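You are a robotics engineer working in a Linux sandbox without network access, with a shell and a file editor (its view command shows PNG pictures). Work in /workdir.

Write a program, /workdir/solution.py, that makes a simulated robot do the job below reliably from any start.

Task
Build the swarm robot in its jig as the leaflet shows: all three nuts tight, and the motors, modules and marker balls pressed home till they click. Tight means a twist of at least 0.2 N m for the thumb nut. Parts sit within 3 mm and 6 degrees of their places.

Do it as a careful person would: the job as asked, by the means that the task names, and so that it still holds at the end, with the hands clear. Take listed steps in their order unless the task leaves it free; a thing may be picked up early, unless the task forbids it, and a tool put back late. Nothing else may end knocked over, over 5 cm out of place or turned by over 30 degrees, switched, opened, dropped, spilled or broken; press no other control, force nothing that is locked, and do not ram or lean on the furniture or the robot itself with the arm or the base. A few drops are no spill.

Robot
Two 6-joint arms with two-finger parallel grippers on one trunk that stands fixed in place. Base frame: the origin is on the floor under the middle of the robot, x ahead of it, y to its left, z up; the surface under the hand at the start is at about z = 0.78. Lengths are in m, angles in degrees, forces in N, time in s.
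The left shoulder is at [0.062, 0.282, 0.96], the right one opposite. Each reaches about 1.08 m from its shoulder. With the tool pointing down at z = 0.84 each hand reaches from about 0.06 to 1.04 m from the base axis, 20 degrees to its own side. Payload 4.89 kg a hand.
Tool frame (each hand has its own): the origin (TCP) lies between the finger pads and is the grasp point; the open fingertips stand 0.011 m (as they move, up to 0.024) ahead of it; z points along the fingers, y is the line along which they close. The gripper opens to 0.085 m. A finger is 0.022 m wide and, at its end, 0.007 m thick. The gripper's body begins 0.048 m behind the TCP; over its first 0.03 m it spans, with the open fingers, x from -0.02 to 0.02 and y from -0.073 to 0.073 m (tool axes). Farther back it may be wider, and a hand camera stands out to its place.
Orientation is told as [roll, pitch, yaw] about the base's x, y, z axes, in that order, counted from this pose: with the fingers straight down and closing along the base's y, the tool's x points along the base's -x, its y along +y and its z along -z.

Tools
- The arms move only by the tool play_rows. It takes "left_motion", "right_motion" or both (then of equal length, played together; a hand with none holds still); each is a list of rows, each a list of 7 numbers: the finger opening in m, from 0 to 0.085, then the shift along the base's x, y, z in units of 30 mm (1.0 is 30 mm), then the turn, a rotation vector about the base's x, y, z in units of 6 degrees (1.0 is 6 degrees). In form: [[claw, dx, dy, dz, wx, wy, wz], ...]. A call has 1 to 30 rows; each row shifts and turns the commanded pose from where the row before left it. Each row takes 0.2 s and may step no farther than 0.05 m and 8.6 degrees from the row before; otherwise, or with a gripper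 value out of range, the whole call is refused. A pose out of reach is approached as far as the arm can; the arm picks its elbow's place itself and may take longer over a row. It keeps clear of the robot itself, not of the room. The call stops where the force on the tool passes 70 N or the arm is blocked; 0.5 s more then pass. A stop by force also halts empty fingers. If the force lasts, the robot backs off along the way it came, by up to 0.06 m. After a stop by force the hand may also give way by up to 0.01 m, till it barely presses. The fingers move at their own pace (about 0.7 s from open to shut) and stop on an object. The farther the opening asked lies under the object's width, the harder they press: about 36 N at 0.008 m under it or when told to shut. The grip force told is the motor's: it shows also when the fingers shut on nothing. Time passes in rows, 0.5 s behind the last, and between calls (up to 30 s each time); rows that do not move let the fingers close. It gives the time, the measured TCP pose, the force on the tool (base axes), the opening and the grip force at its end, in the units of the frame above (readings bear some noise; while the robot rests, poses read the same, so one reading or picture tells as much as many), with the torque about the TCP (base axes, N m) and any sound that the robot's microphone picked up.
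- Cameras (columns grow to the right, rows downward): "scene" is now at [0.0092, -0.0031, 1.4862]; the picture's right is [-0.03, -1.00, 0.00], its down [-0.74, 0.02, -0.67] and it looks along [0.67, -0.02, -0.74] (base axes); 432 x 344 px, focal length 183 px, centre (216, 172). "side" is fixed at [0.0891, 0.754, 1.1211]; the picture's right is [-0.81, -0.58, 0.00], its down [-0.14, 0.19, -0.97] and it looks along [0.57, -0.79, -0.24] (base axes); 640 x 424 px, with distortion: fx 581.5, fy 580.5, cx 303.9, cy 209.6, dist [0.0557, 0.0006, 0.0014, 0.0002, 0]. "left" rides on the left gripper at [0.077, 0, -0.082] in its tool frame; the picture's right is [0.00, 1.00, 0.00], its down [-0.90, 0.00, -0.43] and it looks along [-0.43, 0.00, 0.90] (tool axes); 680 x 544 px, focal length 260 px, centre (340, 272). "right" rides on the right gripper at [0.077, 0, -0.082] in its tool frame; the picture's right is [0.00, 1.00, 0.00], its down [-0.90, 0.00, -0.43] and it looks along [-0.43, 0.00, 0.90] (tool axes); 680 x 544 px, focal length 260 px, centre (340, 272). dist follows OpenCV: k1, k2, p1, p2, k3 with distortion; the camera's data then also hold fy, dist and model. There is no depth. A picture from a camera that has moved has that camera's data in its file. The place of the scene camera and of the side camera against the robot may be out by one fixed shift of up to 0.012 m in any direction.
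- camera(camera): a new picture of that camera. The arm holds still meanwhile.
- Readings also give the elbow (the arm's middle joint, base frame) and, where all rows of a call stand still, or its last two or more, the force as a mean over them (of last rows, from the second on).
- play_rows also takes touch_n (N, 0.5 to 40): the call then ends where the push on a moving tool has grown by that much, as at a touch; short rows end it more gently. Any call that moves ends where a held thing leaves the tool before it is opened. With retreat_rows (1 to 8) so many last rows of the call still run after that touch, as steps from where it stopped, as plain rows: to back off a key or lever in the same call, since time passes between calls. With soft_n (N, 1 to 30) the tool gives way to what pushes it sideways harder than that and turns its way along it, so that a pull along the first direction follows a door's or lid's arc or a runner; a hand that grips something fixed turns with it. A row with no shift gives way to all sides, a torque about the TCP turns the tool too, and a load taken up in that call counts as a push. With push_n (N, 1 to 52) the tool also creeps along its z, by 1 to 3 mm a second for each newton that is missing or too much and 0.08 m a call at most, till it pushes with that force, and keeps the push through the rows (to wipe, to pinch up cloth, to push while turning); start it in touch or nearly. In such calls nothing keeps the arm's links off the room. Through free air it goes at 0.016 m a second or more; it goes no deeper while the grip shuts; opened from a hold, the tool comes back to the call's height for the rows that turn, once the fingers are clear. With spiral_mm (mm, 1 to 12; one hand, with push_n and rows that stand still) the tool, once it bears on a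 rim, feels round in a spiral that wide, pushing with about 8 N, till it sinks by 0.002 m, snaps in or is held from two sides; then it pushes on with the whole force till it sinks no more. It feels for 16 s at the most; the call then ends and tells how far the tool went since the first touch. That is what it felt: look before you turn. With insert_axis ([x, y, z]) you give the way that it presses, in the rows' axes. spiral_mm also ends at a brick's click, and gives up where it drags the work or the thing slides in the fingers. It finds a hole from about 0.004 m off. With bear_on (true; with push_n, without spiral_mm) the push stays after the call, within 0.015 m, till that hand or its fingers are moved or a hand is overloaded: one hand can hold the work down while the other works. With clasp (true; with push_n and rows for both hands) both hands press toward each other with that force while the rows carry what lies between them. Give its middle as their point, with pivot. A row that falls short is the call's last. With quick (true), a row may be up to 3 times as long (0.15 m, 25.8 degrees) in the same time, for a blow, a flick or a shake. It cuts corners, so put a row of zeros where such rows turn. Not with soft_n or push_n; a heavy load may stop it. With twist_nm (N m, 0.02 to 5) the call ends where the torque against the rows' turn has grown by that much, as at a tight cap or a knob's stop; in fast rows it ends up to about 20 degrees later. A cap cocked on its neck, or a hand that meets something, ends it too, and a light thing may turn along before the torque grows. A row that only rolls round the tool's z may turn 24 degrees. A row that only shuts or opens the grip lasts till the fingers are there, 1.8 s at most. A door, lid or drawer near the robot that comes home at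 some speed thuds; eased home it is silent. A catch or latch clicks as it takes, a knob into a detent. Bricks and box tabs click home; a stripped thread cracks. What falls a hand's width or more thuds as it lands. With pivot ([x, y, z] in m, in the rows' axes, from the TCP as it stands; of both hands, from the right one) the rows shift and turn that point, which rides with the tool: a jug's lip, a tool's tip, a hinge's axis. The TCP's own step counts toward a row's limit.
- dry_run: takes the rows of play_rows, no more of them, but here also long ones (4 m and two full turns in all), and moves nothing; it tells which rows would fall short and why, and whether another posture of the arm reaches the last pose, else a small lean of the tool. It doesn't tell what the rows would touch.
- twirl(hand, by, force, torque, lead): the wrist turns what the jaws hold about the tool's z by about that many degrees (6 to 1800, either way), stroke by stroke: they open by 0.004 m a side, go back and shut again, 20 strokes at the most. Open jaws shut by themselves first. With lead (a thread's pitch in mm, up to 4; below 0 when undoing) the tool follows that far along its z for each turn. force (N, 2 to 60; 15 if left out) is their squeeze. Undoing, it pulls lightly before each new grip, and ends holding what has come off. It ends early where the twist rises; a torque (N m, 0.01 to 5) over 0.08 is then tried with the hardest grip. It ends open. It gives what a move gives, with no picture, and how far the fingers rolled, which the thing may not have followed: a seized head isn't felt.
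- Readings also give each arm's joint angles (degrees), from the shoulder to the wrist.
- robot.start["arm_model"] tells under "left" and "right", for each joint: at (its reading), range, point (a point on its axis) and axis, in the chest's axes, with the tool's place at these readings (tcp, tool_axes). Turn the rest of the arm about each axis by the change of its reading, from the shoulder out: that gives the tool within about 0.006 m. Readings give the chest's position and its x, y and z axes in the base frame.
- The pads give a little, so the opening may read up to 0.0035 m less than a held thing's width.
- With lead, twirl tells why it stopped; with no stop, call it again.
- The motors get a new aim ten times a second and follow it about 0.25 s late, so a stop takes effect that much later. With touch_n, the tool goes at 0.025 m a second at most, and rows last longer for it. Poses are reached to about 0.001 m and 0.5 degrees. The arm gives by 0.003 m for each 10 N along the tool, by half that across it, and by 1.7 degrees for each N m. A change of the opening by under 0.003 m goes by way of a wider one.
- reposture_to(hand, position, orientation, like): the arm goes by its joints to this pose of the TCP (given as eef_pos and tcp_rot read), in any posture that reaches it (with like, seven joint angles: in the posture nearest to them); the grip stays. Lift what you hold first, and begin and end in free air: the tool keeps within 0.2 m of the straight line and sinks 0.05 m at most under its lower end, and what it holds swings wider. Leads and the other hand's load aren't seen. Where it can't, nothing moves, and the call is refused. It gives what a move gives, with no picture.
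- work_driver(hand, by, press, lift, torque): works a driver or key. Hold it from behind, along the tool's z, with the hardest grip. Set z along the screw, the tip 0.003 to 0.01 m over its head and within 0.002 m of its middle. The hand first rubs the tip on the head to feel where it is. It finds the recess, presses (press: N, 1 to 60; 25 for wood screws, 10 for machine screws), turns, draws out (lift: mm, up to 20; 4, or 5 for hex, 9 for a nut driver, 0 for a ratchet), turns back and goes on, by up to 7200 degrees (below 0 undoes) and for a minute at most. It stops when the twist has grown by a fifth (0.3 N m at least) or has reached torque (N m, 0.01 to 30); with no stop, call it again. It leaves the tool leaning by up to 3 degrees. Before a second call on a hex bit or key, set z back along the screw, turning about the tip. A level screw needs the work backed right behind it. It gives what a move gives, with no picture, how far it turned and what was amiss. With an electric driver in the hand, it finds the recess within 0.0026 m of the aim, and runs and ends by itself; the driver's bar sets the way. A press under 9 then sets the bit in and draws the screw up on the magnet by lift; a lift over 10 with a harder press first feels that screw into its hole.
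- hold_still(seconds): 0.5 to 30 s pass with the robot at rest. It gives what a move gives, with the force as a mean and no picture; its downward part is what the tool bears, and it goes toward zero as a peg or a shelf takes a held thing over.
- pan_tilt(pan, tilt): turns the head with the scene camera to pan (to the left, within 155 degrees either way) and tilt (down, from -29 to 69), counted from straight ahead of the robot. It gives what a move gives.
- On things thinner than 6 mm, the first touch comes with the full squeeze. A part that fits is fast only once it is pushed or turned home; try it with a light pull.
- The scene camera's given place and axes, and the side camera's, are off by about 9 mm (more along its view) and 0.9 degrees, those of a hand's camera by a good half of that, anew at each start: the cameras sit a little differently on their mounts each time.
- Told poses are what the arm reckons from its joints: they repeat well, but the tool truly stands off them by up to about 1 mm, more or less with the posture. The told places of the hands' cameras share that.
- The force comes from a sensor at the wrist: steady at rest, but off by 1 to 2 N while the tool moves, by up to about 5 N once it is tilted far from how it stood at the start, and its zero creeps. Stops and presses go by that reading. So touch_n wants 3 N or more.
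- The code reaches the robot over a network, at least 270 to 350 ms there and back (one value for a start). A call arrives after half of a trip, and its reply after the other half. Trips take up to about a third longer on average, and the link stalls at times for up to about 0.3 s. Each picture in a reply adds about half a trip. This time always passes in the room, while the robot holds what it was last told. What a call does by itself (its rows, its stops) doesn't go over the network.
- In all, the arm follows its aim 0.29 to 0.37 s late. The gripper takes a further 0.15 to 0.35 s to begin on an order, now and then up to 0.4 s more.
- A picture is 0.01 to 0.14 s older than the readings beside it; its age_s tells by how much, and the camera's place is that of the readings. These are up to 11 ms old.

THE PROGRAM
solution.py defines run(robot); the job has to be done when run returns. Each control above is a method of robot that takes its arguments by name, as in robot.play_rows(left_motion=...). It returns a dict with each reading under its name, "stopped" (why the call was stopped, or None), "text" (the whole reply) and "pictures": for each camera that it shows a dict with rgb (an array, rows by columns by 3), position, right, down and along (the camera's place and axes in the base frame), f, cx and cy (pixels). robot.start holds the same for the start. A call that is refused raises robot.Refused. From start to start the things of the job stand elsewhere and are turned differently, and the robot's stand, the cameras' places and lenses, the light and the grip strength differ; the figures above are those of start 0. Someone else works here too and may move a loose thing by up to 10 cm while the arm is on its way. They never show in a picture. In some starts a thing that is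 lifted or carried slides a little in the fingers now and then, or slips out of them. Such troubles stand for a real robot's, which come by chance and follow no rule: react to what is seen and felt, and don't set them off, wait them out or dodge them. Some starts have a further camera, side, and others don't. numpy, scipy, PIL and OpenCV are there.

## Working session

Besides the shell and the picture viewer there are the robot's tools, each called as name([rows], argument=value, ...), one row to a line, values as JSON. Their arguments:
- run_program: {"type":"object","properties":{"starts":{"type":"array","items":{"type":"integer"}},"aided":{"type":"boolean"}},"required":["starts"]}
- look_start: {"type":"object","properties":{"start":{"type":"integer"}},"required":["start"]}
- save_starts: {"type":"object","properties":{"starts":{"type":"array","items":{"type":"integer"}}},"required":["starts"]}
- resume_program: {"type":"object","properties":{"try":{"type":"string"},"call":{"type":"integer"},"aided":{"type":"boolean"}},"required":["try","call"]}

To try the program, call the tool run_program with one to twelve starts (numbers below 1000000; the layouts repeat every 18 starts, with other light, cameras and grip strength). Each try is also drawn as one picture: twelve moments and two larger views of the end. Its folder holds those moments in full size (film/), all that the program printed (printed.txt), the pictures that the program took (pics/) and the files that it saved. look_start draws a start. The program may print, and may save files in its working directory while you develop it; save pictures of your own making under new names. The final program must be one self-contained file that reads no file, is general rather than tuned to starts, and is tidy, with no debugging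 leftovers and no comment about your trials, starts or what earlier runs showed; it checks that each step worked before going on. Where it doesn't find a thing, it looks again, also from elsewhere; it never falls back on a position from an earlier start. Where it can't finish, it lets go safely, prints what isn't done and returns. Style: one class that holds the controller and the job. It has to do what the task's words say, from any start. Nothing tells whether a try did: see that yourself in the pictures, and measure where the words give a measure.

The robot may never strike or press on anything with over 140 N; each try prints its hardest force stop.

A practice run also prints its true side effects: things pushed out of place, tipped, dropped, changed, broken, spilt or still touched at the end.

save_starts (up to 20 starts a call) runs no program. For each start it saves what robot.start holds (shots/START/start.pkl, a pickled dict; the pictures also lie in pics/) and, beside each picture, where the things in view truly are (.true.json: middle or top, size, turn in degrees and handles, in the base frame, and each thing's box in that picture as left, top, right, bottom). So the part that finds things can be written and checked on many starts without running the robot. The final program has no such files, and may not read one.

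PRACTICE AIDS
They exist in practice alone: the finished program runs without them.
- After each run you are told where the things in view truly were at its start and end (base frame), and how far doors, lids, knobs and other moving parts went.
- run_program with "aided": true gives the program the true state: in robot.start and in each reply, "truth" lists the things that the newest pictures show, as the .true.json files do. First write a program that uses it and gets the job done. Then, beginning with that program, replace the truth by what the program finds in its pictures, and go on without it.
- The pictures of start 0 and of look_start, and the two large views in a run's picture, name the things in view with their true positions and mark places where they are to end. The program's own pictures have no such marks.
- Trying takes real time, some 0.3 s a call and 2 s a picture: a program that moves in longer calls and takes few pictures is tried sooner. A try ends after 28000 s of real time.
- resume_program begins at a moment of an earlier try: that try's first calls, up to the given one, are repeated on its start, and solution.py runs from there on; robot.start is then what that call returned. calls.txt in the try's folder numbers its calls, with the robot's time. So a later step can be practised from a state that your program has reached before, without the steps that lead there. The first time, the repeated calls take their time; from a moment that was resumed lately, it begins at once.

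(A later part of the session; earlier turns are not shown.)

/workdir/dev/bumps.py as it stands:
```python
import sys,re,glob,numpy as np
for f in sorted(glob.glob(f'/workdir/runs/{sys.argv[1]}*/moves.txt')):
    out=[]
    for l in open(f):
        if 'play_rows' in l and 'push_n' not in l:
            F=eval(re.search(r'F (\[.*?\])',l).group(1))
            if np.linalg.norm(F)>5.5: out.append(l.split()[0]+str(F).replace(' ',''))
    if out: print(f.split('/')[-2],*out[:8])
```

run_program(starts=[0,1,4,5,7,8,11,14,15,20], aided=true)

```text
start 0: the program ran to its end; ended at 1629 s after 593 calls; force stops 0; side effects: none; picture: runs/012_start0/film.png
truly, at the start (base frame, m): battery pack middle [0.685, 0.324, 0.8], turned -166.0 degrees; spacer middle [0.833, 0.124, 0.787], turned -90.0 degrees; spacer middle [0.788, 0.052, 0.807], turned -62.0 degrees; spacer middle [0.802, 0.261, 0.807], turned -138.0 degrees; circuit board middle [0.68, -0.205, 0.82], turned -90.0 degrees; gear motor middle [0.541, 0.307, 0.801], turned -165.0 degrees; gear motor middle [0.565, -0.392, 0.806], turned 110.0 degrees; thumb nut middle [0.526, 0.108, 0.787], turned -78.0 degrees; thumb nut middle [0.52, -0.046, 0.787], turned -125.0 degrees; thumb nut middle [0.646, 0.418, 0.787], turned 120.0 degrees; radio module middle [0.54, 0.178, 0.794], turned 73.0 degrees; sensor module middle [0.779, -0.438, 0.794], turned -168.0 degrees; marker ball middle [0.642, -0.357, 0.802], turned 110.0 degrees; marker ball middle [0.666, -0.434, 0.789], turned 175.0 degrees; marker ball middle [0.789, -0.095, 0.802], turned 114.0 degrees; robot chassis middle [0.68, -0.02, 0.823], turned -90.0 degrees
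truly, at the end (base frame, m): battery pack middle [0.712, -0.02, 0.817], turned -89.0 degrees; spacer middle [0.743, -0.07, 0.823], turned -58.0 degrees; spacer middle [0.743, 0.03, 0.823], turned -48.0 degrees; spacer middle [0.618, -0.02, 0.823], turned -172.0 degrees; circuit board middle [0.679, -0.02, 0.862], turned -90.0 degrees; gear motor middle [0.658, 0.027, 0.816], turned -89.0 degrees; gear motor middle [0.658, -0.067, 0.816], turned -90.0 degrees; thumb nut middle [0.742, 0.03, 0.85], turned -172.0 degrees; thumb nut middle [0.742, -0.07, 0.85], turned -110.0 degrees; thumb nut middle [0.618, -0.02, 0.85], turned 14.0 degrees; radio module middle [0.68, 0.022, 0.859], turned 90.0 degrees; sensor module middle [0.679, -0.062, 0.859], turned -90.0 degrees; marker ball middle [0.618, 0.032, 0.877], turned 144.0 degrees; marker ball middle [0.617, -0.072, 0.889], turned -10.0 degrees; marker ball middle [0.747, -0.02, 0.883], turned 137.0 degrees
Trying the blue motor again: it does not click this side up.
The swarm robot is built.

start 1: the program ran to its end; ended at 2248 s after 862 calls; force stops 0; side effects: none; picture: runs/012_start1/film.png
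truly, at the start (base frame, m): battery pack middle [0.66, 0.389, 0.791], turned -133.0 degrees; spacer middle [0.572, 0.231, 0.798], turned 132.0 degrees; spacer middle [0.83, -0.18, 0.807], turned -1.0 degrees; spacer middle [0.74, 0.357, 0.798], turned -123.0 degrees; circuit board middle [0.73, -0.255, 0.82], turned -90.0 degrees; gear motor middle [0.822, 0.259, 0.805], turned -38.0 degrees; gear motor middle [0.651, -0.425, 0.809], turned 148.0 degrees; thumb nut middle [0.744, 0.252, 0.796], turned -45.0 degrees; thumb nut middle [0.706, 0.091, 0.796], turned 88.0 degrees; thumb nut middle [0.587, 0.314, 0.787], turned 3.0 degrees; radio module middle [0.654, 0.075, 0.803], turned 105.0 degrees; sensor module middle [0.575, -0.291, 0.794], turned 65.0 degrees; marker ball middle [0.609, -0.252, 0.802], turned 122.0 degrees; marker ball middle [0.577, -0.177, 0.793], turned 111.0 degrees; marker ball middle [0.731, -0.413, 0.802], turned -4.0 degrees; robot chassis middle [0.73, -0.07, 0.823], turned -90.0 degrees
truly, at the end (base frame, m): battery pack middle [0.762, -0.07, 0.817], turned -91.0 degrees; spacer middle [0.792, -0.12, 0.823], turned 130.0 degrees; spacer middle [0.792, -0.02, 0.823], turned 15.0 degrees; spacer middle [0.667, -0.07, 0.823], turned -165.0 degrees; circuit board middle [0.731, -0.069, 0.862], turned -90.0 degrees; gear motor middle [0.708, -0.023, 0.816], turned -90.0 degrees; gear motor middle [0.708, -0.117, 0.816], turned -90.0 degrees; thumb nut middle [0.792, -0.12, 0.85], turned -96.0 degrees; thumb nut middle [0.792, -0.02, 0.85], turned 61.0 degrees; thumb nut middle [0.668, -0.07, 0.85], turned -85.0 degrees; radio module middle [0.731, -0.028, 0.859], turned 90.0 degrees; sensor module middle [0.731, -0.111, 0.859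], turned 90.0 degrees; marker ball middle [0.669, -0.017, 0.877], turned 150.0 degrees; marker ball middle [0.799, -0.069, 0.883], turned 121.0 degrees; marker ball middle [0.669, -0.121, 0.889], turned 20.0 degrees
Trying the spacer again: it does not go in.
Trying the spacer again: it does not go in.
Trying the spacer again: it does not go in.
Trying the spacer again: it does not go in.
Trying the spacer again: it does not go in.
Trying the spacer again: it does not go in.
Trying the spacer again: it does not go in.
Trying the spacer again: it does not go in.
Trying the spacer again: it does not go in.
The swarm robot is built.

start 4: the program ran to its end; ended at 1438 s after 513 calls; force stops 0; side effects: none; picture: runs/012_start4/film.png
truly, at the start (base frame, m): battery pack middle [0.588, 0.358, 0.8], turned -145.0 degrees; spacer middle [0.564, 0.292, 0.807], turned -138.0 degrees; spacer middle [0.728, 0.144, 0.807], turned 147.0 degrees; spacer middle [0.806, -0.062, 0.807], turned 42.0 degrees; circuit board middle [0.68, -0.205, 0.82], turned -90.0 degrees; gear motor middle [0.537, 0.142, 0.801], turned 148.0 degrees; gear motor middle [0.688, -0.337, 0.805], turned -142.0 degrees; thumb nut middle [0.552, -0.041, 0.796], turned -24.0 degrees; thumb nut middle [0.722, 0.244, 0.796], turned 145.0 degrees; thumb nut middle [0.802, 0.114, 0.796], turned -142.0 degrees; radio module middle [0.776, 0.411, 0.792], turned -21.0 degrees; sensor module middle [0.521, -0.124, 0.794], turned 173.0 degrees; marker ball middle [0.577, -0.277, 0.802], turned 149.0 degrees; marker ball middle [0.804, -0.128, 0.802], turned 180.0 degrees; marker ball middle [0.618, -0.483, 0.793], turned -34.0 degrees; robot chassis middle [0.68, -0.02,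 0.823], turned -90.0 degrees
truly, at the end (base frame, m): battery pack middle [0.713, -0.019, 0.817], turned -90.0 degrees; spacer middle [0.619, -0.02, 0.823], turned -155.0 degrees; spacer middle [0.742, -0.07, 0.823], turned 128.0 degrees; spacer middle [0.743, 0.03, 0.823], turned 50.0 degrees; circuit board middle [0.68, -0.02, 0.862], turned -90.0 degrees; gear motor middle [0.658, 0.027, 0.816], turned -90.0 degrees; gear motor middle [0.658, -0.067, 0.816], turned -90.0 degrees; thumb nut middle [0.742, -0.07, 0.85], turned 5.0 degrees; thumb nut middle [0.618, -0.02, 0.85], turned 50.0 degrees; thumb nut middle [0.743, 0.03, 0.85], turned 131.0 degrees; radio module middle [0.68, 0.021, 0.859], turned -90.0 degrees; sensor module middle [0.68, -0.062, 0.859], turned -91.0 degrees; marker ball middle [0.618, 0.032, 0.877], turned -176.0 degrees; marker ball middle [0.748, -0.021, 0.883], turned -176.0 degrees; marker ball middle [0.617, -0.072, 0.889], turned 1.0 degrees
The swarm robot is built.

start 5: the program ran to its end; ended at 1571 s after 572 calls; force stops 0; side effects: none; picture: runs/012_start5/film.png
truly, at the start (base frame, m): battery pack middle [0.639, 0.506, 0.796], turned 61.0 degrees; spacer middle [0.852, 0.165, 0.807], turned -130.0 degrees; spacer middle [0.857, 0.061, 0.807], turned 142.0 degrees; spacer middle [0.617, 0.103, 0.807], turned -88.0 degrees; circuit board middle [0.73, -0.105, 0.82], turned -90.0 degrees; gear motor middle [0.669, 0.376, 0.805], turned 6.0 degrees; gear motor middle [0.838, -0.334, 0.801], turned 119.0 degrees; thumb nut middle [0.578, 0.326, 0.787], turned -59.0 degrees; thumb nut middle [0.591, 0.276, 0.789], turned -169.0 degrees; thumb nut middle [0.73, 0.425, 0.796], turned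 47.0 degrees; radio module middle [0.72, 0.511, 0.794], turned -177.0 degrees; sensor module middle [0.58, -0.333, 0.794], turned 81.0 degrees; marker ball middle [0.584, 0.02, 0.793], turned 86.0 degrees; marker ball middle [0.586, -0.04, 0.789], turned -74.0 degrees; marker ball middle [0.632, -0.376, 0.793], turned -55.0 degrees; robot chassis middle [0.73, 0.08, 0.823], turned -90.0 degrees
truly, at the end (base frame, m): battery pack middle [0.762, 0.08, 0.817], turned -90.0 degrees; spacer middle [0.791, 0.13, 0.823], turned -102.0 degrees; spacer middle [0.792, 0.03, 0.823], turned 141.0 degrees; spacer middle [0.667, 0.08, 0.823], turned -85.0 degrees; circuit board middle [0.73, 0.08, 0.862], turned -90.0 degrees; gear motor middle [0.707, 0.127, 0.816], turned -90.0 degrees; gear motor middle [0.707, 0.033, 0.816], turned -90.0 degrees; thumb nut middle [0.791, 0.03, 0.85], turned -114.0 degrees; thumb nut middle [0.791, 0.13, 0.85], turned 155.0 degrees; thumb nut middle [0.667, 0.08, 0.85], turned -58.0 degrees; radio module middle [0.73, 0.122, 0.859], turned 90.0 degrees; sensor module middle [0.73, 0.038, 0.859], turned 90.0 degrees; marker ball middle [0.798, 0.08, 0.883], turned 96.0 degrees; marker ball middle [0.668, 0.132, 0.877], turned 113.0 degrees; marker ball middle [0.668, 0.028, 0.889], turned -21.0 degrees
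Trying the red motor again: it does not click this side up.
The swarm robot is built.

start 7: the program ran to its end; ended at 1956 s after 739 calls; force stops 0; side effects: none; picture: runs/012_start7/film.png
truly, at the start (base frame, m): battery pack middle [0.752, 0.349, 0.8], turned 113.0 degrees; spacer middle [0.599, 0.424, 0.807], turned 162.0 degrees; spacer middle [0.749, -0.01, 0.807], turned -131.0 degrees; spacer middle [0.651, 0.422, 0.807], turned 162.0 degrees; circuit board middle [0.63, -0.155, 0.82], turned -90.0 degrees; gear motor middle [0.644, 0.168, 0.805], turned -141.0 degrees; gear motor middle [0.698, -0.426, 0.796], turned 142.0 degrees; thumb nut middle [0.722, 0.142, 0.796], turned 33.0 degrees; thumb nut middle [0.715, 0.426, 0.796], turned 87.0 degrees; thumb nut middle [0.518, 0.297, 0.796], turned -19.0 degrees; radio module middle [0.521, 0.451, 0.794], turned 14.0 degrees; sensor module middle [0.633, -0.354, 0.803], turned -164.0 degrees; marker ball middle [0.586, -0.416, 0.793], turned -107.0 degrees; marker ball middle [0.755, -0.295, 0.802], turned -50.0 degrees; marker ball middle [0.486, -0.218, 0.789], turned -74.0 degrees; robot chassis middle [0.63, 0.03, 0.823], turned -90.0 degrees
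truly, at the end (base frame, m): battery pack middle [0.663, 0.03, 0.817], turned -90.0 degrees; spacer middle [0.568, 0.031, 0.823], turned 117.0 degrees; spacer middle [0.692, 0.08, 0.823], turned -99.0 degrees; spacer middle [0.691, -0.02, 0.823], turned 121.0 degrees; circuit board middle [0.63, 0.03, 0.862], turned -90.0 degrees; gear motor middle [0.608, 0.077, 0.816], turned -90.0 degrees; gear motor middle [0.608, -0.017, 0.816], turned -91.0 degrees; thumb nut middle [0.693, 0.079, 0.85], turned -99.0 degrees; thumb nut middle [0.568, 0.03, 0.85], turned -20.0 degrees; thumb nut middle [0.692, -0.021, 0.85], turned -121.0 degrees; radio module middle [0.63, 0.072, 0.859], turned -90.0 degrees; sensor module middle [0.63, -0.011, 0.859], turned -91.0 degrees; marker ball middle [0.568, -0.022, 0.889], turned -61.0 degrees; marker ball middle [0.698, 0.03, 0.883], turned -23.0 degrees; marker ball middle [0.568, 0.082, 0.877], turned -56.0 degrees
Trying the red motor again: it does not click this side up.
Trying the red motor again: it does not click this side up.
Trying the red motor again: it does not click this side up.
Trying the red motor again: it does not click this side up.
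The swarm robot is built.

start 8: the program ran to its end; ended at 1542 s after 532 calls; force stops 0; side effects: none; picture: runs/012_start8/film.png
truly, at the start (base frame, m): battery pack middle [0.752, 0.49, 0.8], turned 41.0 degrees; spacer middle [0.525, 0.282, 0.798], turned 82.0 degrees; spacer middle [0.617, 0.499, 0.807], turned 135.0 degrees; spacer middle [0.537, 0.447, 0.798], turned -34.0 degrees; circuit board middle [0.68, -0.055, 0.82], turned -90.0 degrees; gear motor middle [0.602, 0.265, 0.805], turned 167.0 degrees; gear motor middle [0.586, -0.305, 0.796], turned -22.0 degrees; thumb nut middle [0.566, 0.503, 0.796], turned 67.0 degrees; thumb nut middle [0.608, 0.445, 0.796], turned 163.0 degrees; thumb nut middle [0.796, 0.01, 0.796], turned 30.0 degrees; radio module middle [0.713, 0.566, 0.794], turned 81.0 degrees; sensor module middle [0.685, -0.186, 0.803], turned -21.0 degrees; marker ball middle [0.653, 0.035, 0.802], turned 36.0 degrees; marker ball middle [0.716, -0.265, 0.802], turned 10.0 degrees; marker ball middle [0.535, -0.169, 0.789], turned -100.0 degrees; robot chassis middle [0.68, 0.13, 0.823], turned -90.0 degrees
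truly, at the end (base frame, m): battery pack middle [0.712, 0.13, 0.817], turned -90.0 degrees; spacer middle [0.742, 0.179, 0.823], turned 103.0 degrees; spacer middle [0.618, 0.13, 0.823], turned 96.0 degrees; spacer middle [0.742, 0.08, 0.823], turned -75.0 degrees; circuit board middle [0.68, 0.129, 0.862], turned -90.0 degrees; gear motor middle [0.658, 0.177, 0.816], turned -90.0 degrees; gear motor middle [0.658, 0.083, 0.816], turned -90.0 degrees; thumb nut middle [0.618, 0.13, 0.85], turned -58.0 degrees; thumb nut middle [0.742, 0.079, 0.85], turned 9.0 degrees; thumb nut middle [0.742, 0.179, 0.85], turned -147.0 degrees; radio module middle [0.68, 0.172, 0.859], turned -90.0 degrees; sensor module middle [0.68, 0.087, 0.859], turned 90.0 degrees; marker ball middle [0.748, 0.129, 0.883], turned 112.0 degrees; marker ball middle [0.618, 0.077, 0.889], turned 31.0 degrees; marker ball middle [0.618, 0.181, 0.877], turned 23.0 degrees
The swarm robot is built.

start 11: the program ran to its end; ended at 1450 s after 530 calls; force stops 0; side effects: none; picture: runs/012_start11/film.png
truly, at the start (base frame, m): battery pack middle [0.582, 0.263, 0.8], turned 118.0 degrees; spacer middle [0.63, 0.1, 0.807], turned 26.0 degrees; spacer middle [0.416, 0.074, 0.807], turned 155.0 degrees; spacer middle [0.387, 0.395, 0.787], turned -135.0 degrees; circuit board middle [0.53, -0.205, 0.82], turned -90.0 degrees; gear motor middle [0.462, 0.397, 0.796], turned -178.0 degrees; gear motor middle [0.566, -0.478, 0.796], turned 0.0 degrees; thumb nut middle [0.649, -0.025, 0.796], turned 92.0 degrees; thumb nut middle [0.388, 0.266, 0.789], turned -170.0 degrees; thumb nut middle [0.493, 0.181, 0.796], turned 6.0 degrees; radio module middle [0.41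, 0.222, 0.803], turned -100.0 degrees; sensor module middle [0.407, -0.283, 0.803], turned 167.0 degrees; marker ball middle [0.645, -0.149, 0.802], turned 83.0 degrees; marker ball middle [0.385, -0.237, 0.793], turned 77.0 degrees; marker ball middle [0.387, -0.099, 0.793], turned -3.0 degrees; robot chassis middle [0.53, -0.02, 0.823], turned -90.0 degrees
truly, at the end (base frame, m): battery pack middle [0.563, -0.019, 0.817], turned -90.0 degrees; spacer middle [0.592, 0.031, 0.823], turned 55.0 degrees; spacer middle [0.592, -0.069, 0.823], turned 151.0 degrees; spacer middle [0.469, -0.02, 0.823], turned -116.0 degrees; circuit board middle [0.53, -0.02, 0.862], turned -90.0 degrees; gear motor middle [0.508, 0.027, 0.816], turned -90.0 degrees; gear motor middle [0.509, -0.067, 0.816], turned -89.0 degrees; thumb nut middle [0.592, 0.03, 0.85], turned 37.0 degrees; thumb nut middle [0.468, -0.02, 0.85], turned 72.0 degrees; thumb nut middle [0.593, -0.07, 0.85], turned -74.0 degrees; radio module middle [0.53, 0.023, 0.859], turned -90.0 degrees; sensor module middle [0.53, -0.062, 0.859], turned -90.0 degrees; marker ball middle [0.598, -0.02, 0.883], turned 113.0 degrees; marker ball middle [0.468, -0.072, 0.889], turned 105.0 degrees; marker ball middle [0.468, 0.032, 0.877], turned -5.0 degrees
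The swarm robot is built.

start 14: the program ran to its end; ended at 1589 s after 553 calls; force stops 0; side effects: none; picture: runs/012_start14/film.png
truly, at the start (base frame, m): battery pack middle [0.675, 0.417, 0.8], turned -7.0 degrees; spacer middle [0.544, 0.5, 0.787], turned -162.0 degrees; spacer middle [0.712, 0.468, 0.807], turned -140.0 degrees; spacer middle [0.524, 0.159, 0.798], turned -47.0 degrees; circuit board middle [0.68, -0.105, 0.82], turned -90.0 degrees; gear motor middle [0.544, 0.408, 0.801], turned 173.0 degrees; gear motor middle [0.549, -0.233, 0.801], turned -31.0 degrees; thumb nut middle [0.775, 0.35, 0.796], turned -94.0 degrees; thumb nut middle [0.659, 0.226, 0.796], turned 113.0 degrees; thumb nut middle [0.555, 0.323, 0.796], turned 178.0 degrees; radio module middle [0.645, 0.469, 0.803], turned -176.0 degrees; sensor module middle [0.694, -0.347, 0.786], turned -167.0 degrees; marker ball middle [0.809, -0.153, 0.802], turned -82.0 degrees; marker ball middle [0.659, -0.234, 0.802], turned 94.0 degrees; marker ball middle [0.525, 0.019, 0.793], turned 53.0 degrees; robot chassis middle [0.68, 0.08, 0.823], turned -90.0 degrees
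truly, at the end (base frame, m): battery pack middle [0.711, 0.08, 0.817], turned -90.0 degrees; spacer middle [0.618, 0.08, 0.823], turned 6.0 degrees; spacer middle [0.741, 0.029, 0.823], turned -179.0 degrees; spacer middle [0.741, 0.13, 0.823], turned -23.0 degrees; circuit board middle [0.679, 0.079, 0.862], turned -90.0 degrees; gear motor middle [0.657, 0.127, 0.816], turned -91.0 degrees; gear motor middle [0.657, 0.033, 0.816], turned -90.0 degrees; thumb nut middle [0.741, 0.03, 0.85], turned -164.0 degrees; thumb nut middle [0.741, 0.13, 0.85], turned 69.0 degrees; thumb nut middle [0.617, 0.08, 0.85], turned 77.0 degrees; radio module middle [0.679, 0.122, 0.859], turned 90.0 degrees; sensor module middle [0.679, 0.038, 0.859], turned -90.0 degrees; marker ball middle [0.617, 0.131, 0.877], turned -62.0 degrees; marker ball middle [0.617, 0.027, 0.889], turned 120.0 degrees; marker ball middle [0.747, 0.079, 0.883], turned 68.0 degrees
The swarm robot is built.

start 15: the program ran to its end; ended at 1477 s after 530 calls; force stops 0; side effects: none; picture: runs/012_start15/film.png
truly, at the start (base frame, m): battery pack middle [0.527, 0.314, 0.791], turned -83.0 degrees; spacer middle [0.748, 0.529, 0.807], turned -170.0 degrees; spacer middle [0.683, 0.233, 0.807], turned -100.0 degrees; spacer middle [0.689, 0.317, 0.807], turned -105.0 degrees; circuit board middle [0.68, -0.055, 0.82], turned -90.0 degrees; gear motor middle [0.723, 0.415, 0.805], turned -158.0 degrees; gear motor middle [0.775, -0.309, 0.796], turned -129.0 degrees; thumb nut middle [0.644, 0.442, 0.796], turned -80.0 degrees; thumb nut middle [0.605, 0.228, 0.796], turned 27.0 degrees; thumb nut middle [0.541, 0.239, 0.79], turned 81.0 degrees; radio module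 middle [0.658, 0.562, 0.794], turned -54.0 degrees; sensor module middle [0.523, -0.109, 0.786], turned -83.0 degrees; marker ball middle [0.561, -0.25, 0.802], turned -168.0 degrees; marker ball middle [0.632, -0.324, 0.793], turned -68.0 degrees; marker ball middle [0.803, -0.167, 0.802], turned 27.0 degrees; robot chassis middle [0.68, 0.13, 0.823], turned -90.0 degrees
truly, at the end (base frame, m): battery pack middle [0.712, 0.13, 0.817], turned -90.0 degrees; spacer middle [0.618, 0.13, 0.823], turned 160.0 degrees; spacer middle [0.742, 0.18, 0.823], turned -135.0 degrees; spacer middle [0.742, 0.08, 0.823], turned -124.0 degrees; circuit board middle [0.68, 0.131, 0.862], turned -90.0 degrees; gear motor middle [0.658, 0.177, 0.816], turned -89.0 degrees; gear motor middle [0.658, 0.083, 0.816], turned -90.0 degrees; thumb nut middle [0.618, 0.13, 0.85], turned 101.0 degrees; thumb nut middle [0.742, 0.18, 0.85], turned 0.0 degrees; thumb nut middle [0.742, 0.08, 0.85], turned 12.0 degrees; radio module middle [0.68, 0.173, 0.859], turned -90.0 degrees; sensor module middle [0.68, 0.088, 0.859], turned 90.0 degrees; marker ball middle [0.618, 0.183, 0.877], turned -128.0 degrees; marker ball middle [0.618, 0.079, 0.889], turned -27.0 degrees; marker ball middle [0.748, 0.131, 0.883], turned 54.0 degrees
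The swarm robot is built.

start 20: the program ran to its end; ended at 1862 s after 721 calls; force stops 0; side effects: none; picture: runs/012_start20/film.png
truly, at the start (base frame, m): battery pack middle [0.689, 0.449, 0.8], turned -170.0 degrees; spacer middle [0.79, 0.217, 0.807], turned 177.0 degrees; spacer middle [0.525, -0.01, 0.787], turned 90.0 degrees; spacer middle [0.778, 0.26, 0.807], turned 13.0 degrees; circuit board middle [0.68, -0.105, 0.82], turned -90.0 degrees; gear motor middle [0.736, 0.354, 0.805], turned -159.0 degrees; gear motor middle [0.789, -0.316, 0.801], turned -83.0 degrees; thumb nut middle [0.541, 0.071, 0.791], turned 96.0 degrees; thumb nut middle [0.528, 0.262, 0.787], turned 146.0 degrees; thumb nut middle [0.802, 0.118, 0.796], turned -152.0 degrees; radio module middle [0.762, 0.219, 0.803], turned 87.0 degrees; sensor module middle [0.716, -0.35, 0.792], turned 10.0 degrees; marker ball middle [0.67, -0.25, 0.802], turned -151.0 degrees; marker ball middle [0.599, -0.353, 0.793], turned -1.0 degrees; marker ball middle [0.723, -0.251, 0.802], turned 56.0 degrees; robot chassis middle [0.68, 0.08, 0.823], turned -90.0 degrees
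truly, at the end (base frame, m): battery pack middle [0.711, 0.078, 0.817], turned -90.0 degrees; spacer middle [0.74, 0.127, 0.823], turned -169.0 degrees; spacer middle [0.741, 0.027, 0.823], turned -52.0 degrees; spacer middle [0.617, 0.077, 0.823], turned -38.0 degrees; circuit board middle [0.678, 0.077, 0.862], turned -90.0 degrees; gear motor middle [0.657, 0.124, 0.816], turned -90.0 degrees; gear motor middle [0.657, 0.03, 0.816], turned -90.0 degrees; thumb nut middle [0.741, 0.027, 0.85], turned 44.0 degrees; thumb nut middle [0.617, 0.077, 0.85], turned 50.0 degrees; thumb nut middle [0.741, 0.127, 0.85], turned -139.0 degrees; radio module middle [0.678, 0.118, 0.859], turned 90.0 degrees; sensor module middle [0.678, 0.034, 0.859], turned -90.0 degrees; marker ball middle [0.616, 0.129, 0.877], turned -125.0 degrees; marker ball middle [0.616, 0.025, 0.889], turned 32.0 degrees; marker ball middle [0.746, 0.077, 0.883], turned 84.0 degrees
Trying the battery again: it slipped out of the fingers.
Trying the battery again: it is not where it was.
Trying the thumb nut again: it is no longer where it was.
Trying the thumb nut again: it is not where it was.
Trying the thumb nut again: it does not go in.
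Trying the thumb nut again: it slipped out of the fingers.
Trying the thumb nut again: it is not where it was.
Trying the thumb nut again: it slipped out of the fingers.
Trying the thumb nut again: it is not where it was.
The swarm robot is built.
```

```bash
cd /workdir
tail -qn1 runs/012_*/log.txt; grep -c "AIM OFF" runs/012_*/log.txt; python3 dev/bumps.py 012 | cut -c1-220 | head -30; cat dev/lg.sh; grep -n "STEP" runs/012_start1/log.txt
```

```text
593 END t=1628 real=1382 cpu=76 mem=205
862 END t=2247 real=1793 cpu=108 mem=204
530 END t=1449 real=1248 cpu=68 mem=204
553 END t=1588 real=1420 cpu=99 mem=205
530 END t=1476 real=1216 cpu=56 mem=204
721 END t=1862 real=1548 cpu=96 mem=205
513 END t=1437 real=1245 cpu=58 mem=204
572 END t=1570 real=1291 cpu=67 mem=205
739 END t=1956 real=1550 cpu=79 mem=205
532 END t=1542 real=1330 cpu=75 mem=205
runs/012_start0/log.txt:0
runs/012_start1/log.txt:4
runs/012_start11/log.txt:0
runs/012_start14/log.txt:0
runs/012_start15/log.txt:1
runs/012_start20/log.txt:2
runs/012_start4/log.txt:0
runs/012_start5/log.txt:0
runs/012_start7/log.txt:1
runs/012_start8/log.txt:0
012_start0 261[5.5,2.6,-0.1] 262[5.4,2.8,0.4] 264[5.1,2.9,0.5] 265[5.1,2.6,1.0] 266[5.0,2.7,0.5] 267[4.9,3.1,-0.7] 268[4.9,3.0,-0.4]
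#!/bin/bash
# lg.sh run from to [m]
if [ -n "$4" ]; then awk -v a=$2 -v b=$3 '$1>=a && $1<=b' /workdir/runs/$1/moves.txt | sed "s/play_rows //; s/_motion//; s/'//g; s/the force on the tool changed.*/touch/; s/; the commanded pose.*//" | cut -c1-${5:-230}; else awk -v a=$2 -v b=$3 '$1>=a && $1<=b' /workdir/runs/$1/log.txt | grep -v "lined up" | uniq | cut -c1-125; fi
21:91 STEP red motor t=174 cpu=31
35:120 STEP blue motor t=228 cpu=32
48:149 STEP battery t=282 cpu=33
62:178 STEP spacer t=341 cpu=34
75:205 STEP spacer t=398 cpu=38
226:539 STEP spacer t=1157 cpu=77
240:567 STEP circuit board t=1220 cpu=83
253:596 STEP thumb nut t=1289 cpu=84
267:627 STEP thumb nut t=1504 cpu=87
287:676 STEP thumb nut t=1756 cpu=94
307:725 STEP radio module t=2002 cpu=97
321:753 STEP sensor module t=2050 cpu=99
335:782 STEP marker ball t=2105 cpu=100
349:808 STEP marker ball t=2150 cpu=103
363:835 STEP marker ball t=2196 cpu=106
```

View /workdir/runs/012_start1/film.png

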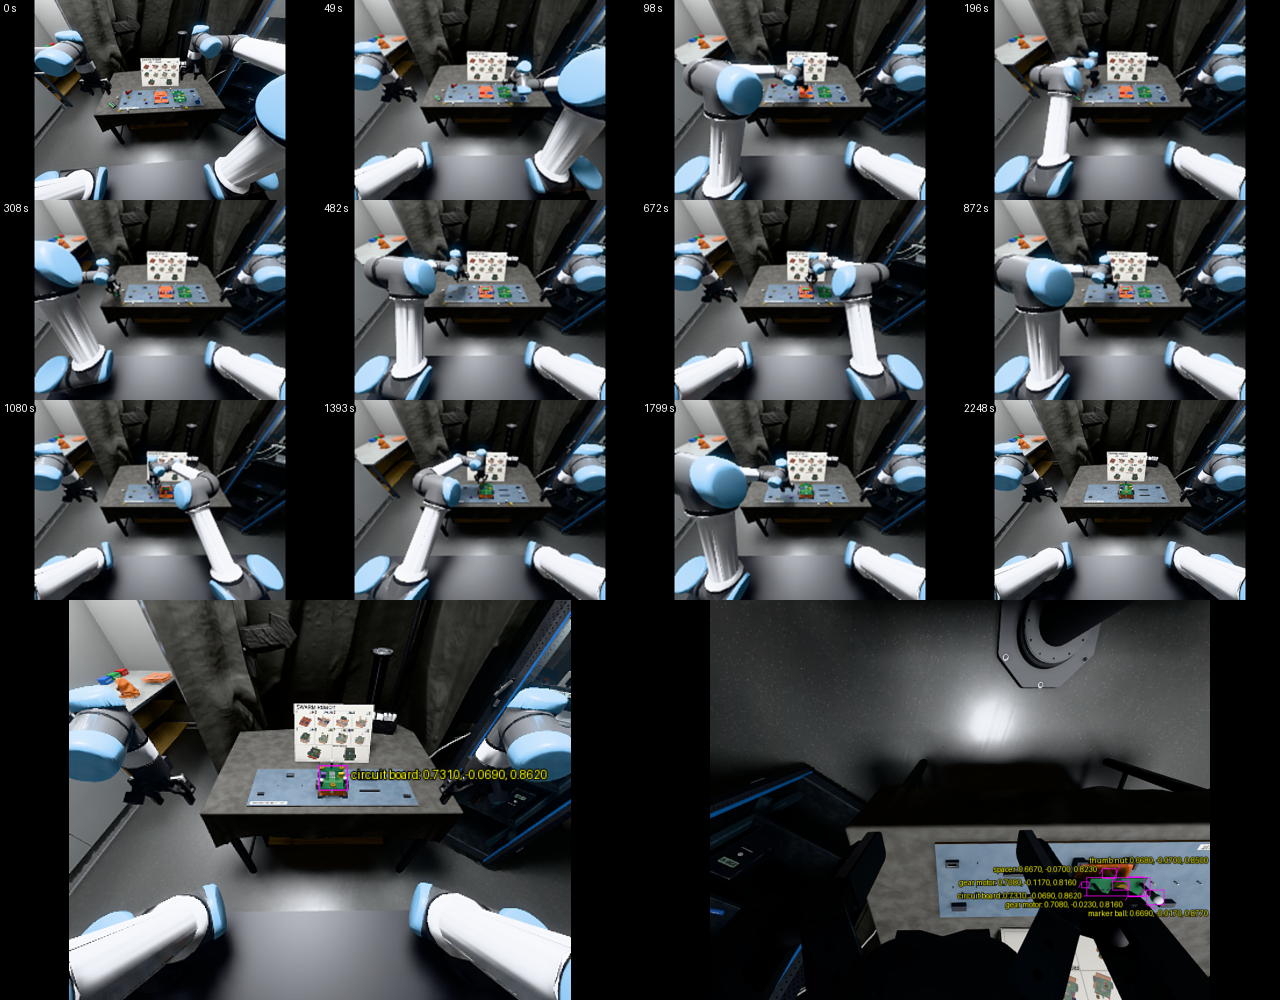

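```bash
cd /workdir && dev/lg.sh 012_start1 205 330; dev/lg.sh 012_start1 330 539 | grep -E "plan|height|SETB"; dev/lg.sh 012_start1 236 250 m 250
```

```text
205 refit 0.68 (0.2 0.1 -0.7 -0.2) err (1.1 -0.3 0.2) tilt 0/0
205 inspect [0.63 0.30] (0.1 0.7 0.1) 0.11 err (1.3 -0.8 0.3) tilt 0/0
205 STEP spacer t=398 cpu=38
212 locate 0.59 spacer at (-159.1 300.8 19.9) err (0.2 -0.3 2.5) tilt 0/0
212 plan right cost 12.42 4.50 lean 0 roll 0 spread 16 75
215 last look 0.52 (0.5 -1.4 -0.0) err (0.6 -1.7 2.5) tilt 0/0
218 gripped 14.00 (-0.0 0.4 -0.7)
222 AIM OFF (-2.0 -2.0 -1.2)
222 in hand 0.34 (0.1 0.1 0.1 -0.0 -0.0 0.0) err (-0.2 -0.5 2.9) tilt 0/1
222 refit 0.68 (-0.0 -0.0 -0.3 0.0) err (1.1 -0.3 -0.1) tilt 0/0
223 height 52.09 
224 height 48.89 
225 height 2.49 
226 SETBACK it does not go in
228 in hand 0.40 (0.1 0.0 0.1 -0.0 -0.0 0.0) err (-0.5 -0.8 2.1) tilt 0/1
230 set down (0.3 -0.1 1.7)
239 refit 0.69 (0.8 -0.5 0.3 0.4) err (0.8 -0.8 0.2) tilt 0/0
246 locate 0.61 spacer at (48.0 121.1 29.2) err (0.1 -0.3 2.8) tilt 0/0
246 plan right cost 13.71 4.50 lean 0 roll -19 spread 16 270
249 last look 0.43 (0.1 -1.0 -0.0) err (0.2 -1.3 2.8) tilt 0/0
252 gripped 14.00 (-0.2 0.3 -0.3)
256 in hand 0.33 (0.2 -0.0 0.1 -0.0 0.0 -0.0) err (-0.7 -1.4 2.4) tilt 0/0
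256 refit 0.68 (-0.1 -0.1 -0.4 0.0) err (0.8 -1.0 -0.1) tilt 0/0
257 height 51.46 
258 height 49.46 
259 height 2.86 
260 SETBACK it does not go in
262 in hand 0.35 (0.1 0.1 0.1 -0.0 -0.0 0.0) err (-0.2 -1.7 2.4) tilt 0/0
264 set down (-0.5 -0.2 1.8)
273 refit 0.66 (-0.1 0.1 0.4 -0.0) err (0.7 -0.8 0.2) tilt 0/0
280 locate 0.64 spacer at (47.3 120.9 28.9) err (-0.6 -0.4 2.5) tilt 0/0
280 plan right cost 13.64 4.50 lean 0 roll 13 spread 16 120
283 last look 0.34 (0.3 -1.2 -0.0) err (-0.3 -1.7 2.5) tilt 0/0
286 gripped 13.70 (-0.2 -0.2 0.4)
290 in hand 0.29 (0.1 -0.0 0.1 -0.0 -0.0 0.0) err (-0.8 -0.8 2.8) tilt 0/0
290 refit 0.68 (-0.1 -0.1 -0.1 -0.0) err (0.6 -0.9 0.1) tilt 0/0
291 height 51.51 
292 height 48.41 
293 height 2.11 
294 SETBACK it does not go in
296 in hand 0.34 (0.1 0.1 0.1 -0.0 -0.0 0.0) err (-0.2 -1.0 1.9) tilt 0/0
298 set down (0.6 0.3 1.5)
307 refit 0.69 (0.2 0.0 0.1 -0.0) err (0.8 -0.9 0.2) tilt 0/0
314 locate 0.66 spacer at (48.2 121.7 28.9) err (-0.6 0.3 2.5) tilt 0/0
314 plan right cost 13.95 4.50 lean 0 roll 41 spread 16 105
317 last look 0.18 (0.5 -1.1 -0.0) err (-0.2 -0.8 2.5) tilt 0/0
320 gripped 14.00 (0.4 -0.4 0.0)
324 in hand 0.11 (0.0 -0.0 0.0 -0.0 0.0 0.0) err (1.5 -1.6 2.6) tilt 0/0
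324 refit 0.68 (-0.0 -0.2 -0.3 0.1) err (0.7 -1.1 -0.1) tilt 0/0
325 height 51.51 
326 height 2.51 
327 height 2.41 
328 SETBACK it does not go in
330 in hand 0.10 (0.0 -0.0 -0.0 0.0 0.0 0.0) err (1.7 -1.7 2.2) tilt 0/0
348 plan right cost 14.24 4.50 lean 0 roll -58 spread 16 270
359 height 52.22 
360 height 49.22 
361 height 2.61 
362 SETBACK it does not go in
382 plan right cost 14.50 4.50 lean 0 roll 74 spread 16 225
393 height 52.08 
394 height 2.08 
395 height 2.38 
396 SETBACK it does not go in
416 plan right cost 15.07 4.50 lean 0 roll -96 spread 16 195
427 height 52.89 
428 height 48.99 
429 height 1.99 
430 SETBACK it does not go in
450 plan right cost 15.44 4.50 lean 0 roll 108 spread 16 330
461 height 52.32 
462 height 2.62 
463 height 2.43 
464 SETBACK it does not go in
484 plan right cost 16.39 4.50 lean 0 roll -134 spread 16 240
495 height 52.59 
496 height 48.59 
497 height 2.31 
498 SETBACK it does not go in
518 plan right cost 17.15 4.50 lean 0 roll 150 spread 16 330
529 height 51.94 
530 height 0.94 
236 470.8 {right: 8} [0.7897, -0.1652, 0.942] [-0.1, -10.0, 17.4] F [-0.2, -0.3, 0.3] Tz -0.01 g 0.0853 0.1 
238 473.6 {right: 7} [0.6158, -0.1057, 0.9416] [-0.1, -10.0, 17.4] F [0.2, -0.4, -0.1] Tz 0.0 g 0.0853 0.1 
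240 478.0 {right: 13} [0.3998, -0.4201, 1.0502] [-0.1, 0.0, -0.1] F [-0.1, 0.3, 0.0] Tz -0.01 g 0.0853 0.1 
241 482.1 {left: 16} [0.7945, 0.1575, 0.8908] [-5.1, -8.6, 12.4] F [0.2, 0.9, 0.0] Tz 0.0 g 0.0853 0.0 
243 485.0 {left: 7} [0.8376, -0.0194, 0.8912] [-5.1, -8.6, 12.4] F [0.2, 1.2, 0.3] Tz -0.01 g 0.0853 0.0 
245 487.8 {left: 6} [0.6988, 0.0396, 0.8914] [-5.2, -8.7, 12.5] F [0.5, 1.1, -0.5] Tz -0.02 g 0.0853 0.0 
247 495.5 {left: 16} [0.3992, 0.4204, 1.05] [-0.4, 0.1, 0.1] F [0.5, 0.6, -0.3] Tz 0.01 g 0.0853 0.0 
248 501.1 {right: 23} [0.7789, 0.0512, 0.8638] [-0.1, 0.1, 5.4] F [-0.3, -0.3, 0.4] Tz 0.01 g 0.0299 0.1 
250 503.0 {right: 2} [0.7789, 0.05, 0.8598] [-0.1, 0.1, 5.4] F [-0.2, -0.1, 0.2] Tz 0.01 g 0.0299 0.0 
```

```bash
cd /workdir && grep -n STEP runs/012_start7/log.txt | head -3; dev/lg.sh 012_start7 91 345 | grep -vE "in hand|refit"
```

```text
21:84 STEP red motor t=165 cpu=33
114:330 STEP blue motor t=647 cpu=45
127:357 STEP battery t=702 cpu=46
93 last look 0.48 (0.9 0.1 0.0) err (1.2 0.3 -0.3) tilt 12/12
96 gripped 20.00 (-0.6 0.6 -0.5)
101 height 10.24 
103 height -0.56 
105 SETBACK it does not click this side up
110 set down (-0.3 -0.3 -1.0)
126 locate 0.67 red motor at (-61.4 131.5 24.3) err (0.9 -0.6 -0.0) tilt 12/12
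126 plan left cost 107.50 60.49 lean 46 roll 119 spread 16 DETOUR (-60.0 132.0 25.2)
128 last look 0.65 (-0.2 0.1 0.0) err (0.6 -0.5 0.0) tilt 12/12
131 gripped 10.00 (0.2 -0.0 -0.3)
137 set down (-0.0 0.5 -0.9)
146 locate 0.63 red motor at (-60.0 132.2 24.3) err (0.4 -0.6 -0.0) tilt 90/90
146 plan left cost 3.78 0.98 lean 12 roll 68 spread 16 0
148 last look 0.62 (0.1 0.3 -0.0) err (0.5 -0.3 -0.0) tilt 12/90
151 gripped 20.00 (-0.1 0.4 0.2)
156 height 9.72 
158 height -0.38 
160 SETBACK it does not click this side up
165 set down (-0.4 0.3 -1.2)
180 locate 0.68 red motor at (-60.5 132.2 24.0) err (-0.4 -0.2 -0.3) tilt 12/90
180 plan left cost 108.56 62.74 lean 46 roll -54 spread 16 DETOUR (-60.0 132.0 25.2)
182 last look 0.64 (-0.2 0.1 -0.0) err (-0.6 -0.1 -0.3) tilt 12/90
185 gripped 9.60 (0.3 -0.3 0.6)
191 set down (0.0 -0.1 -0.7)
200 locate 0.64 red motor at (-60.2 132.0 24.4) err (0.2 0.1 0.2) tilt 90/168
200 plan left cost 3.89 1.10 lean 12 roll 67 spread 16 0
202 last look 0.60 (0.3 0.0 -0.0) err (0.5 0.1 0.2) tilt 12/168
205 gripped 20.00 (-0.0 -0.2 0.0)
210 height 9.36 
212 height 0.16 
214 SETBACK it does not click this side up
219 set down (-0.4 0.1 -0.9)
234 locate 0.67 red motor at (-60.4 132.0 24.2) err (-0.2 -0.4 -0.1) tilt 12/168
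234 plan left cost 108.57 62.74 lean 46 roll -55 spread 16 DETOUR (-60.0 132.0 25.2)
236 last look 0.65 (-0.4 0.0 -0.0) err (-0.6 -0.4 -0.1) tilt 12/168
239 gripped 10.00 (0.3 -0.2 -0.2)
245 set down (-0.0 0.1 -0.4)
254 locate 0.64 red motor at (-60.0 132.0 24.2) err (0.4 0.2 -0.1) tilt 90/90
254 plan left cost 3.88 1.09 lean 12 roll 67 spread 16 0
256 last look 0.60 (-0.2 0.1 -0.0) err (0.3 0.3 -0.1) tilt 12/90
259 gripped 20.00 (0.3 0.4 0.4)
264 height 10.41 
266 height -0.20 
268 SETBACK it does not click this side up
273 set down (0.3 0.4 -1.1)
288 locate 0.67 red motor at (-59.9 132.0 24.2) err (0.2 -0.4 -0.1) tilt 12/90
288 plan left cost 108.57 62.74 lean 46 roll -55 spread 16 DETOUR (-60.0 132.0 25.2)
290 last look 0.68 (-0.4 0.1 -0.0) err (-0.1 -0.3 -0.1) tilt 12/90
293 gripped 9.60 (0.0 -0.2 0.4)
299 set down (0.6 0.2 -0.7)
308 locate 0.63 red motor at (-58.8 131.8 24.3) err (-0.3 -0.1 0.0) tilt 90/12
308 plan left cost 3.88 1.09 lean 12 roll 67 spread 16 0
310 last look 0.61 (0.1 0.3 -0.0) err (-0.3 0.3 -0.0) tilt 12/12
313 gripped 20.00 (-0.0 -0.3 0.3)
318 height 9.99 
320 height -0.02 snap
330 inspect [0.62 0.29] (-0.2 -0.0 0.2) 0.10 err (-0.4 0.3 -0.6) tilt 0/0
330 STEP blue motor t=647 cpu=45
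337 locate 0.59 blue motor at (68.7 -457.1 15.8) err (0.5 -0.9 0.5) tilt 12/12
337 plan right cost 3.41 0.96 lean 12 roll -23 spread 16 0
339 last look 0.66 (0.2 0.1 -0.0) err (0.7 -0.8 0.5) tilt 12/12
342 gripped 20.00 (-0.3 -0.2 0.7)
```

```bash
cd /workdir && dev/lg.sh 012_start7 96 106 m 260; dev/lg.sh 012_start7 316 323 m 260; dev/lg.sh 012_start7 97 104; dev/lg.sh 012_start7 314 320; dev/lg.sh 012_start7 105 120
```

```text
96 191.8 {right: 3} [0.6388, 0.1643, 0.8263] [-0.1, -12.1, 38.8] F [1.9, 0.1, 1.1] Tz 0.04 g 0.02 22.7 
97 193.5 {right: 3} [0.6387, 0.1642, 0.8378] [-0.2, -12.1, 38.8] F [0.6, -0.1, -0.4] Tz 0.0 g 0.02 22.8 
98 194.9 {right: 2} [0.6391, 0.1642, 0.877] [-0.2, -12.1, 38.8] F [1.1, -0.1, -0.3] Tz 0.01 g 0.02 22.9 
99 198.4 {right: 12} [0.6083, 0.0742, 0.8545] [-0.1, -0.2, 90.1] F [1.0, 1.0, 0.6] Tz 0.01 g 0.02 22.2 
101 200.4 {right: 2} [0.6084, 0.0736, 0.8485] [-0.1, -0.2, 90.1] F [0.5, 0.4, 0.8] Tz 0.0 g 0.02 22.7 
102 203.0 {right: 7, touch_n: 4} [0.6086, 0.0741, 0.8392] [-0.1, -0.2, 90.1] F [0.7, 1.1, 0.1] Tz -0.01 g 0.02 22.8 {stopped: "stopped in row 7 (right hand): touch
103 205.1 {right: 5, push_n: 26} [0.609, 0.0743, 0.8377] [-0.2, -0.2, 90.0] F [-4.3, -3.0, 24.3] Tz -0.03 g 0.02 22.0 
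104 206.9 {right: 4} [0.6089, 0.0734, 0.8435] [-0.1, -0.2, 90.1] F [1.4, 1.0, 0.2] Tz -0.01 g 0.02 22.6 
105 208.6 {right: 3} [0.6086, 0.0746, 0.8553] [-0.1, -0.2, 89.6] F [1.0, -0.1, -0.1] Tz -0.02 g 0.02 22.8 
106 210.2 {right: 2} [0.6089, 0.0744, 0.8822] [-0.2, 0.2, 89.6] F [0.4, 0.0, -0.1] Tz -0.02 g 0.02 22.6 
316 625.3 {left: 24} [0.6097, 0.0738, 0.8549] [-0.1, -0.5, -89.4] F [-0.1, 0.6, -0.2] Tz 0.01 g 0.02 23.9 
318 627.4 {left: 2} [0.6089, 0.0736, 0.8487] [-0.1, 0.0, -89.4] F [0.1, 0.3, 0.0] Tz 0.0 g 0.02 23.9 
319 629.3 {left: 7, touch_n: 4} [0.6091, 0.0735, 0.8449] [-0.1, -0.1, -89.4] F [-0.2, 0.9, 1.5] Tz -0.01 g 0.02 23.3 {stopped: "stopped in row 5 (left hand): touch
320 631.4 {left: 5, push_n: 26} [0.6089, 0.0741, 0.8387] [-0.1, -0.1, -89.4] F [-5.8, 4.3, 25.4] Tz 0.0 g 0.02 23.6 {heard: snap}
321 634.2 {left: 3} [0.6089, 0.074, 0.8388] [-0.1, -0.1, -89.4] F [0.2, 0.3, 0.8] Tz 0.01 g 0.03 0.0 
322 636.1 {left: 4} [0.6087, 0.0742, 0.8517] [-0.1, -0.1, -89.4] F [-0.1, 0.7, -0.4] Tz 0.0 g 0.03 0.0 
323 637.8 {left: 3} [0.609, 0.0734, 0.8635] [-0.5, -0.1, -89.4] F [0.0, 0.4, 0.0] Tz -0.01 g 0.03 0.1 
100 in hand 0.40 (-0.1 -0.0 -0.2 0.0 -0.1 0.0) err (0.4 0.1 -1.1) tilt 0/0
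100 refit 0.68 (0.2 -0.2 0.2 0.0) err (0.7 -0.5 -0.2) tilt 0/0
101 height 10.24 
103 height -0.56 
317 in hand 0.64 (-0.1 0.0 0.0 0.0 -0.1 0.0) err (-0.0 -0.1 -0.4) tilt 0/0
317 refit 0.61 (0.6 -0.2 -0.2 0.3) err (0.2 -0.1 -0.7) tilt 0/0
318 height 9.99 
320 height -0.02 snap
105 SETBACK it does not click this side up
108 in hand 0.65 (-0.1 -0.0 -0.1 -0.0 -0.0 -0.0) err (1.8 0.3 -0.8) tilt 12/12
110 set down (-0.3 -0.3 -1.0)
120 refit 0.62 (-0.2 -0.5 -0.5 0.1) err (0.5 -0.9 -0.7) tilt 0/0
```

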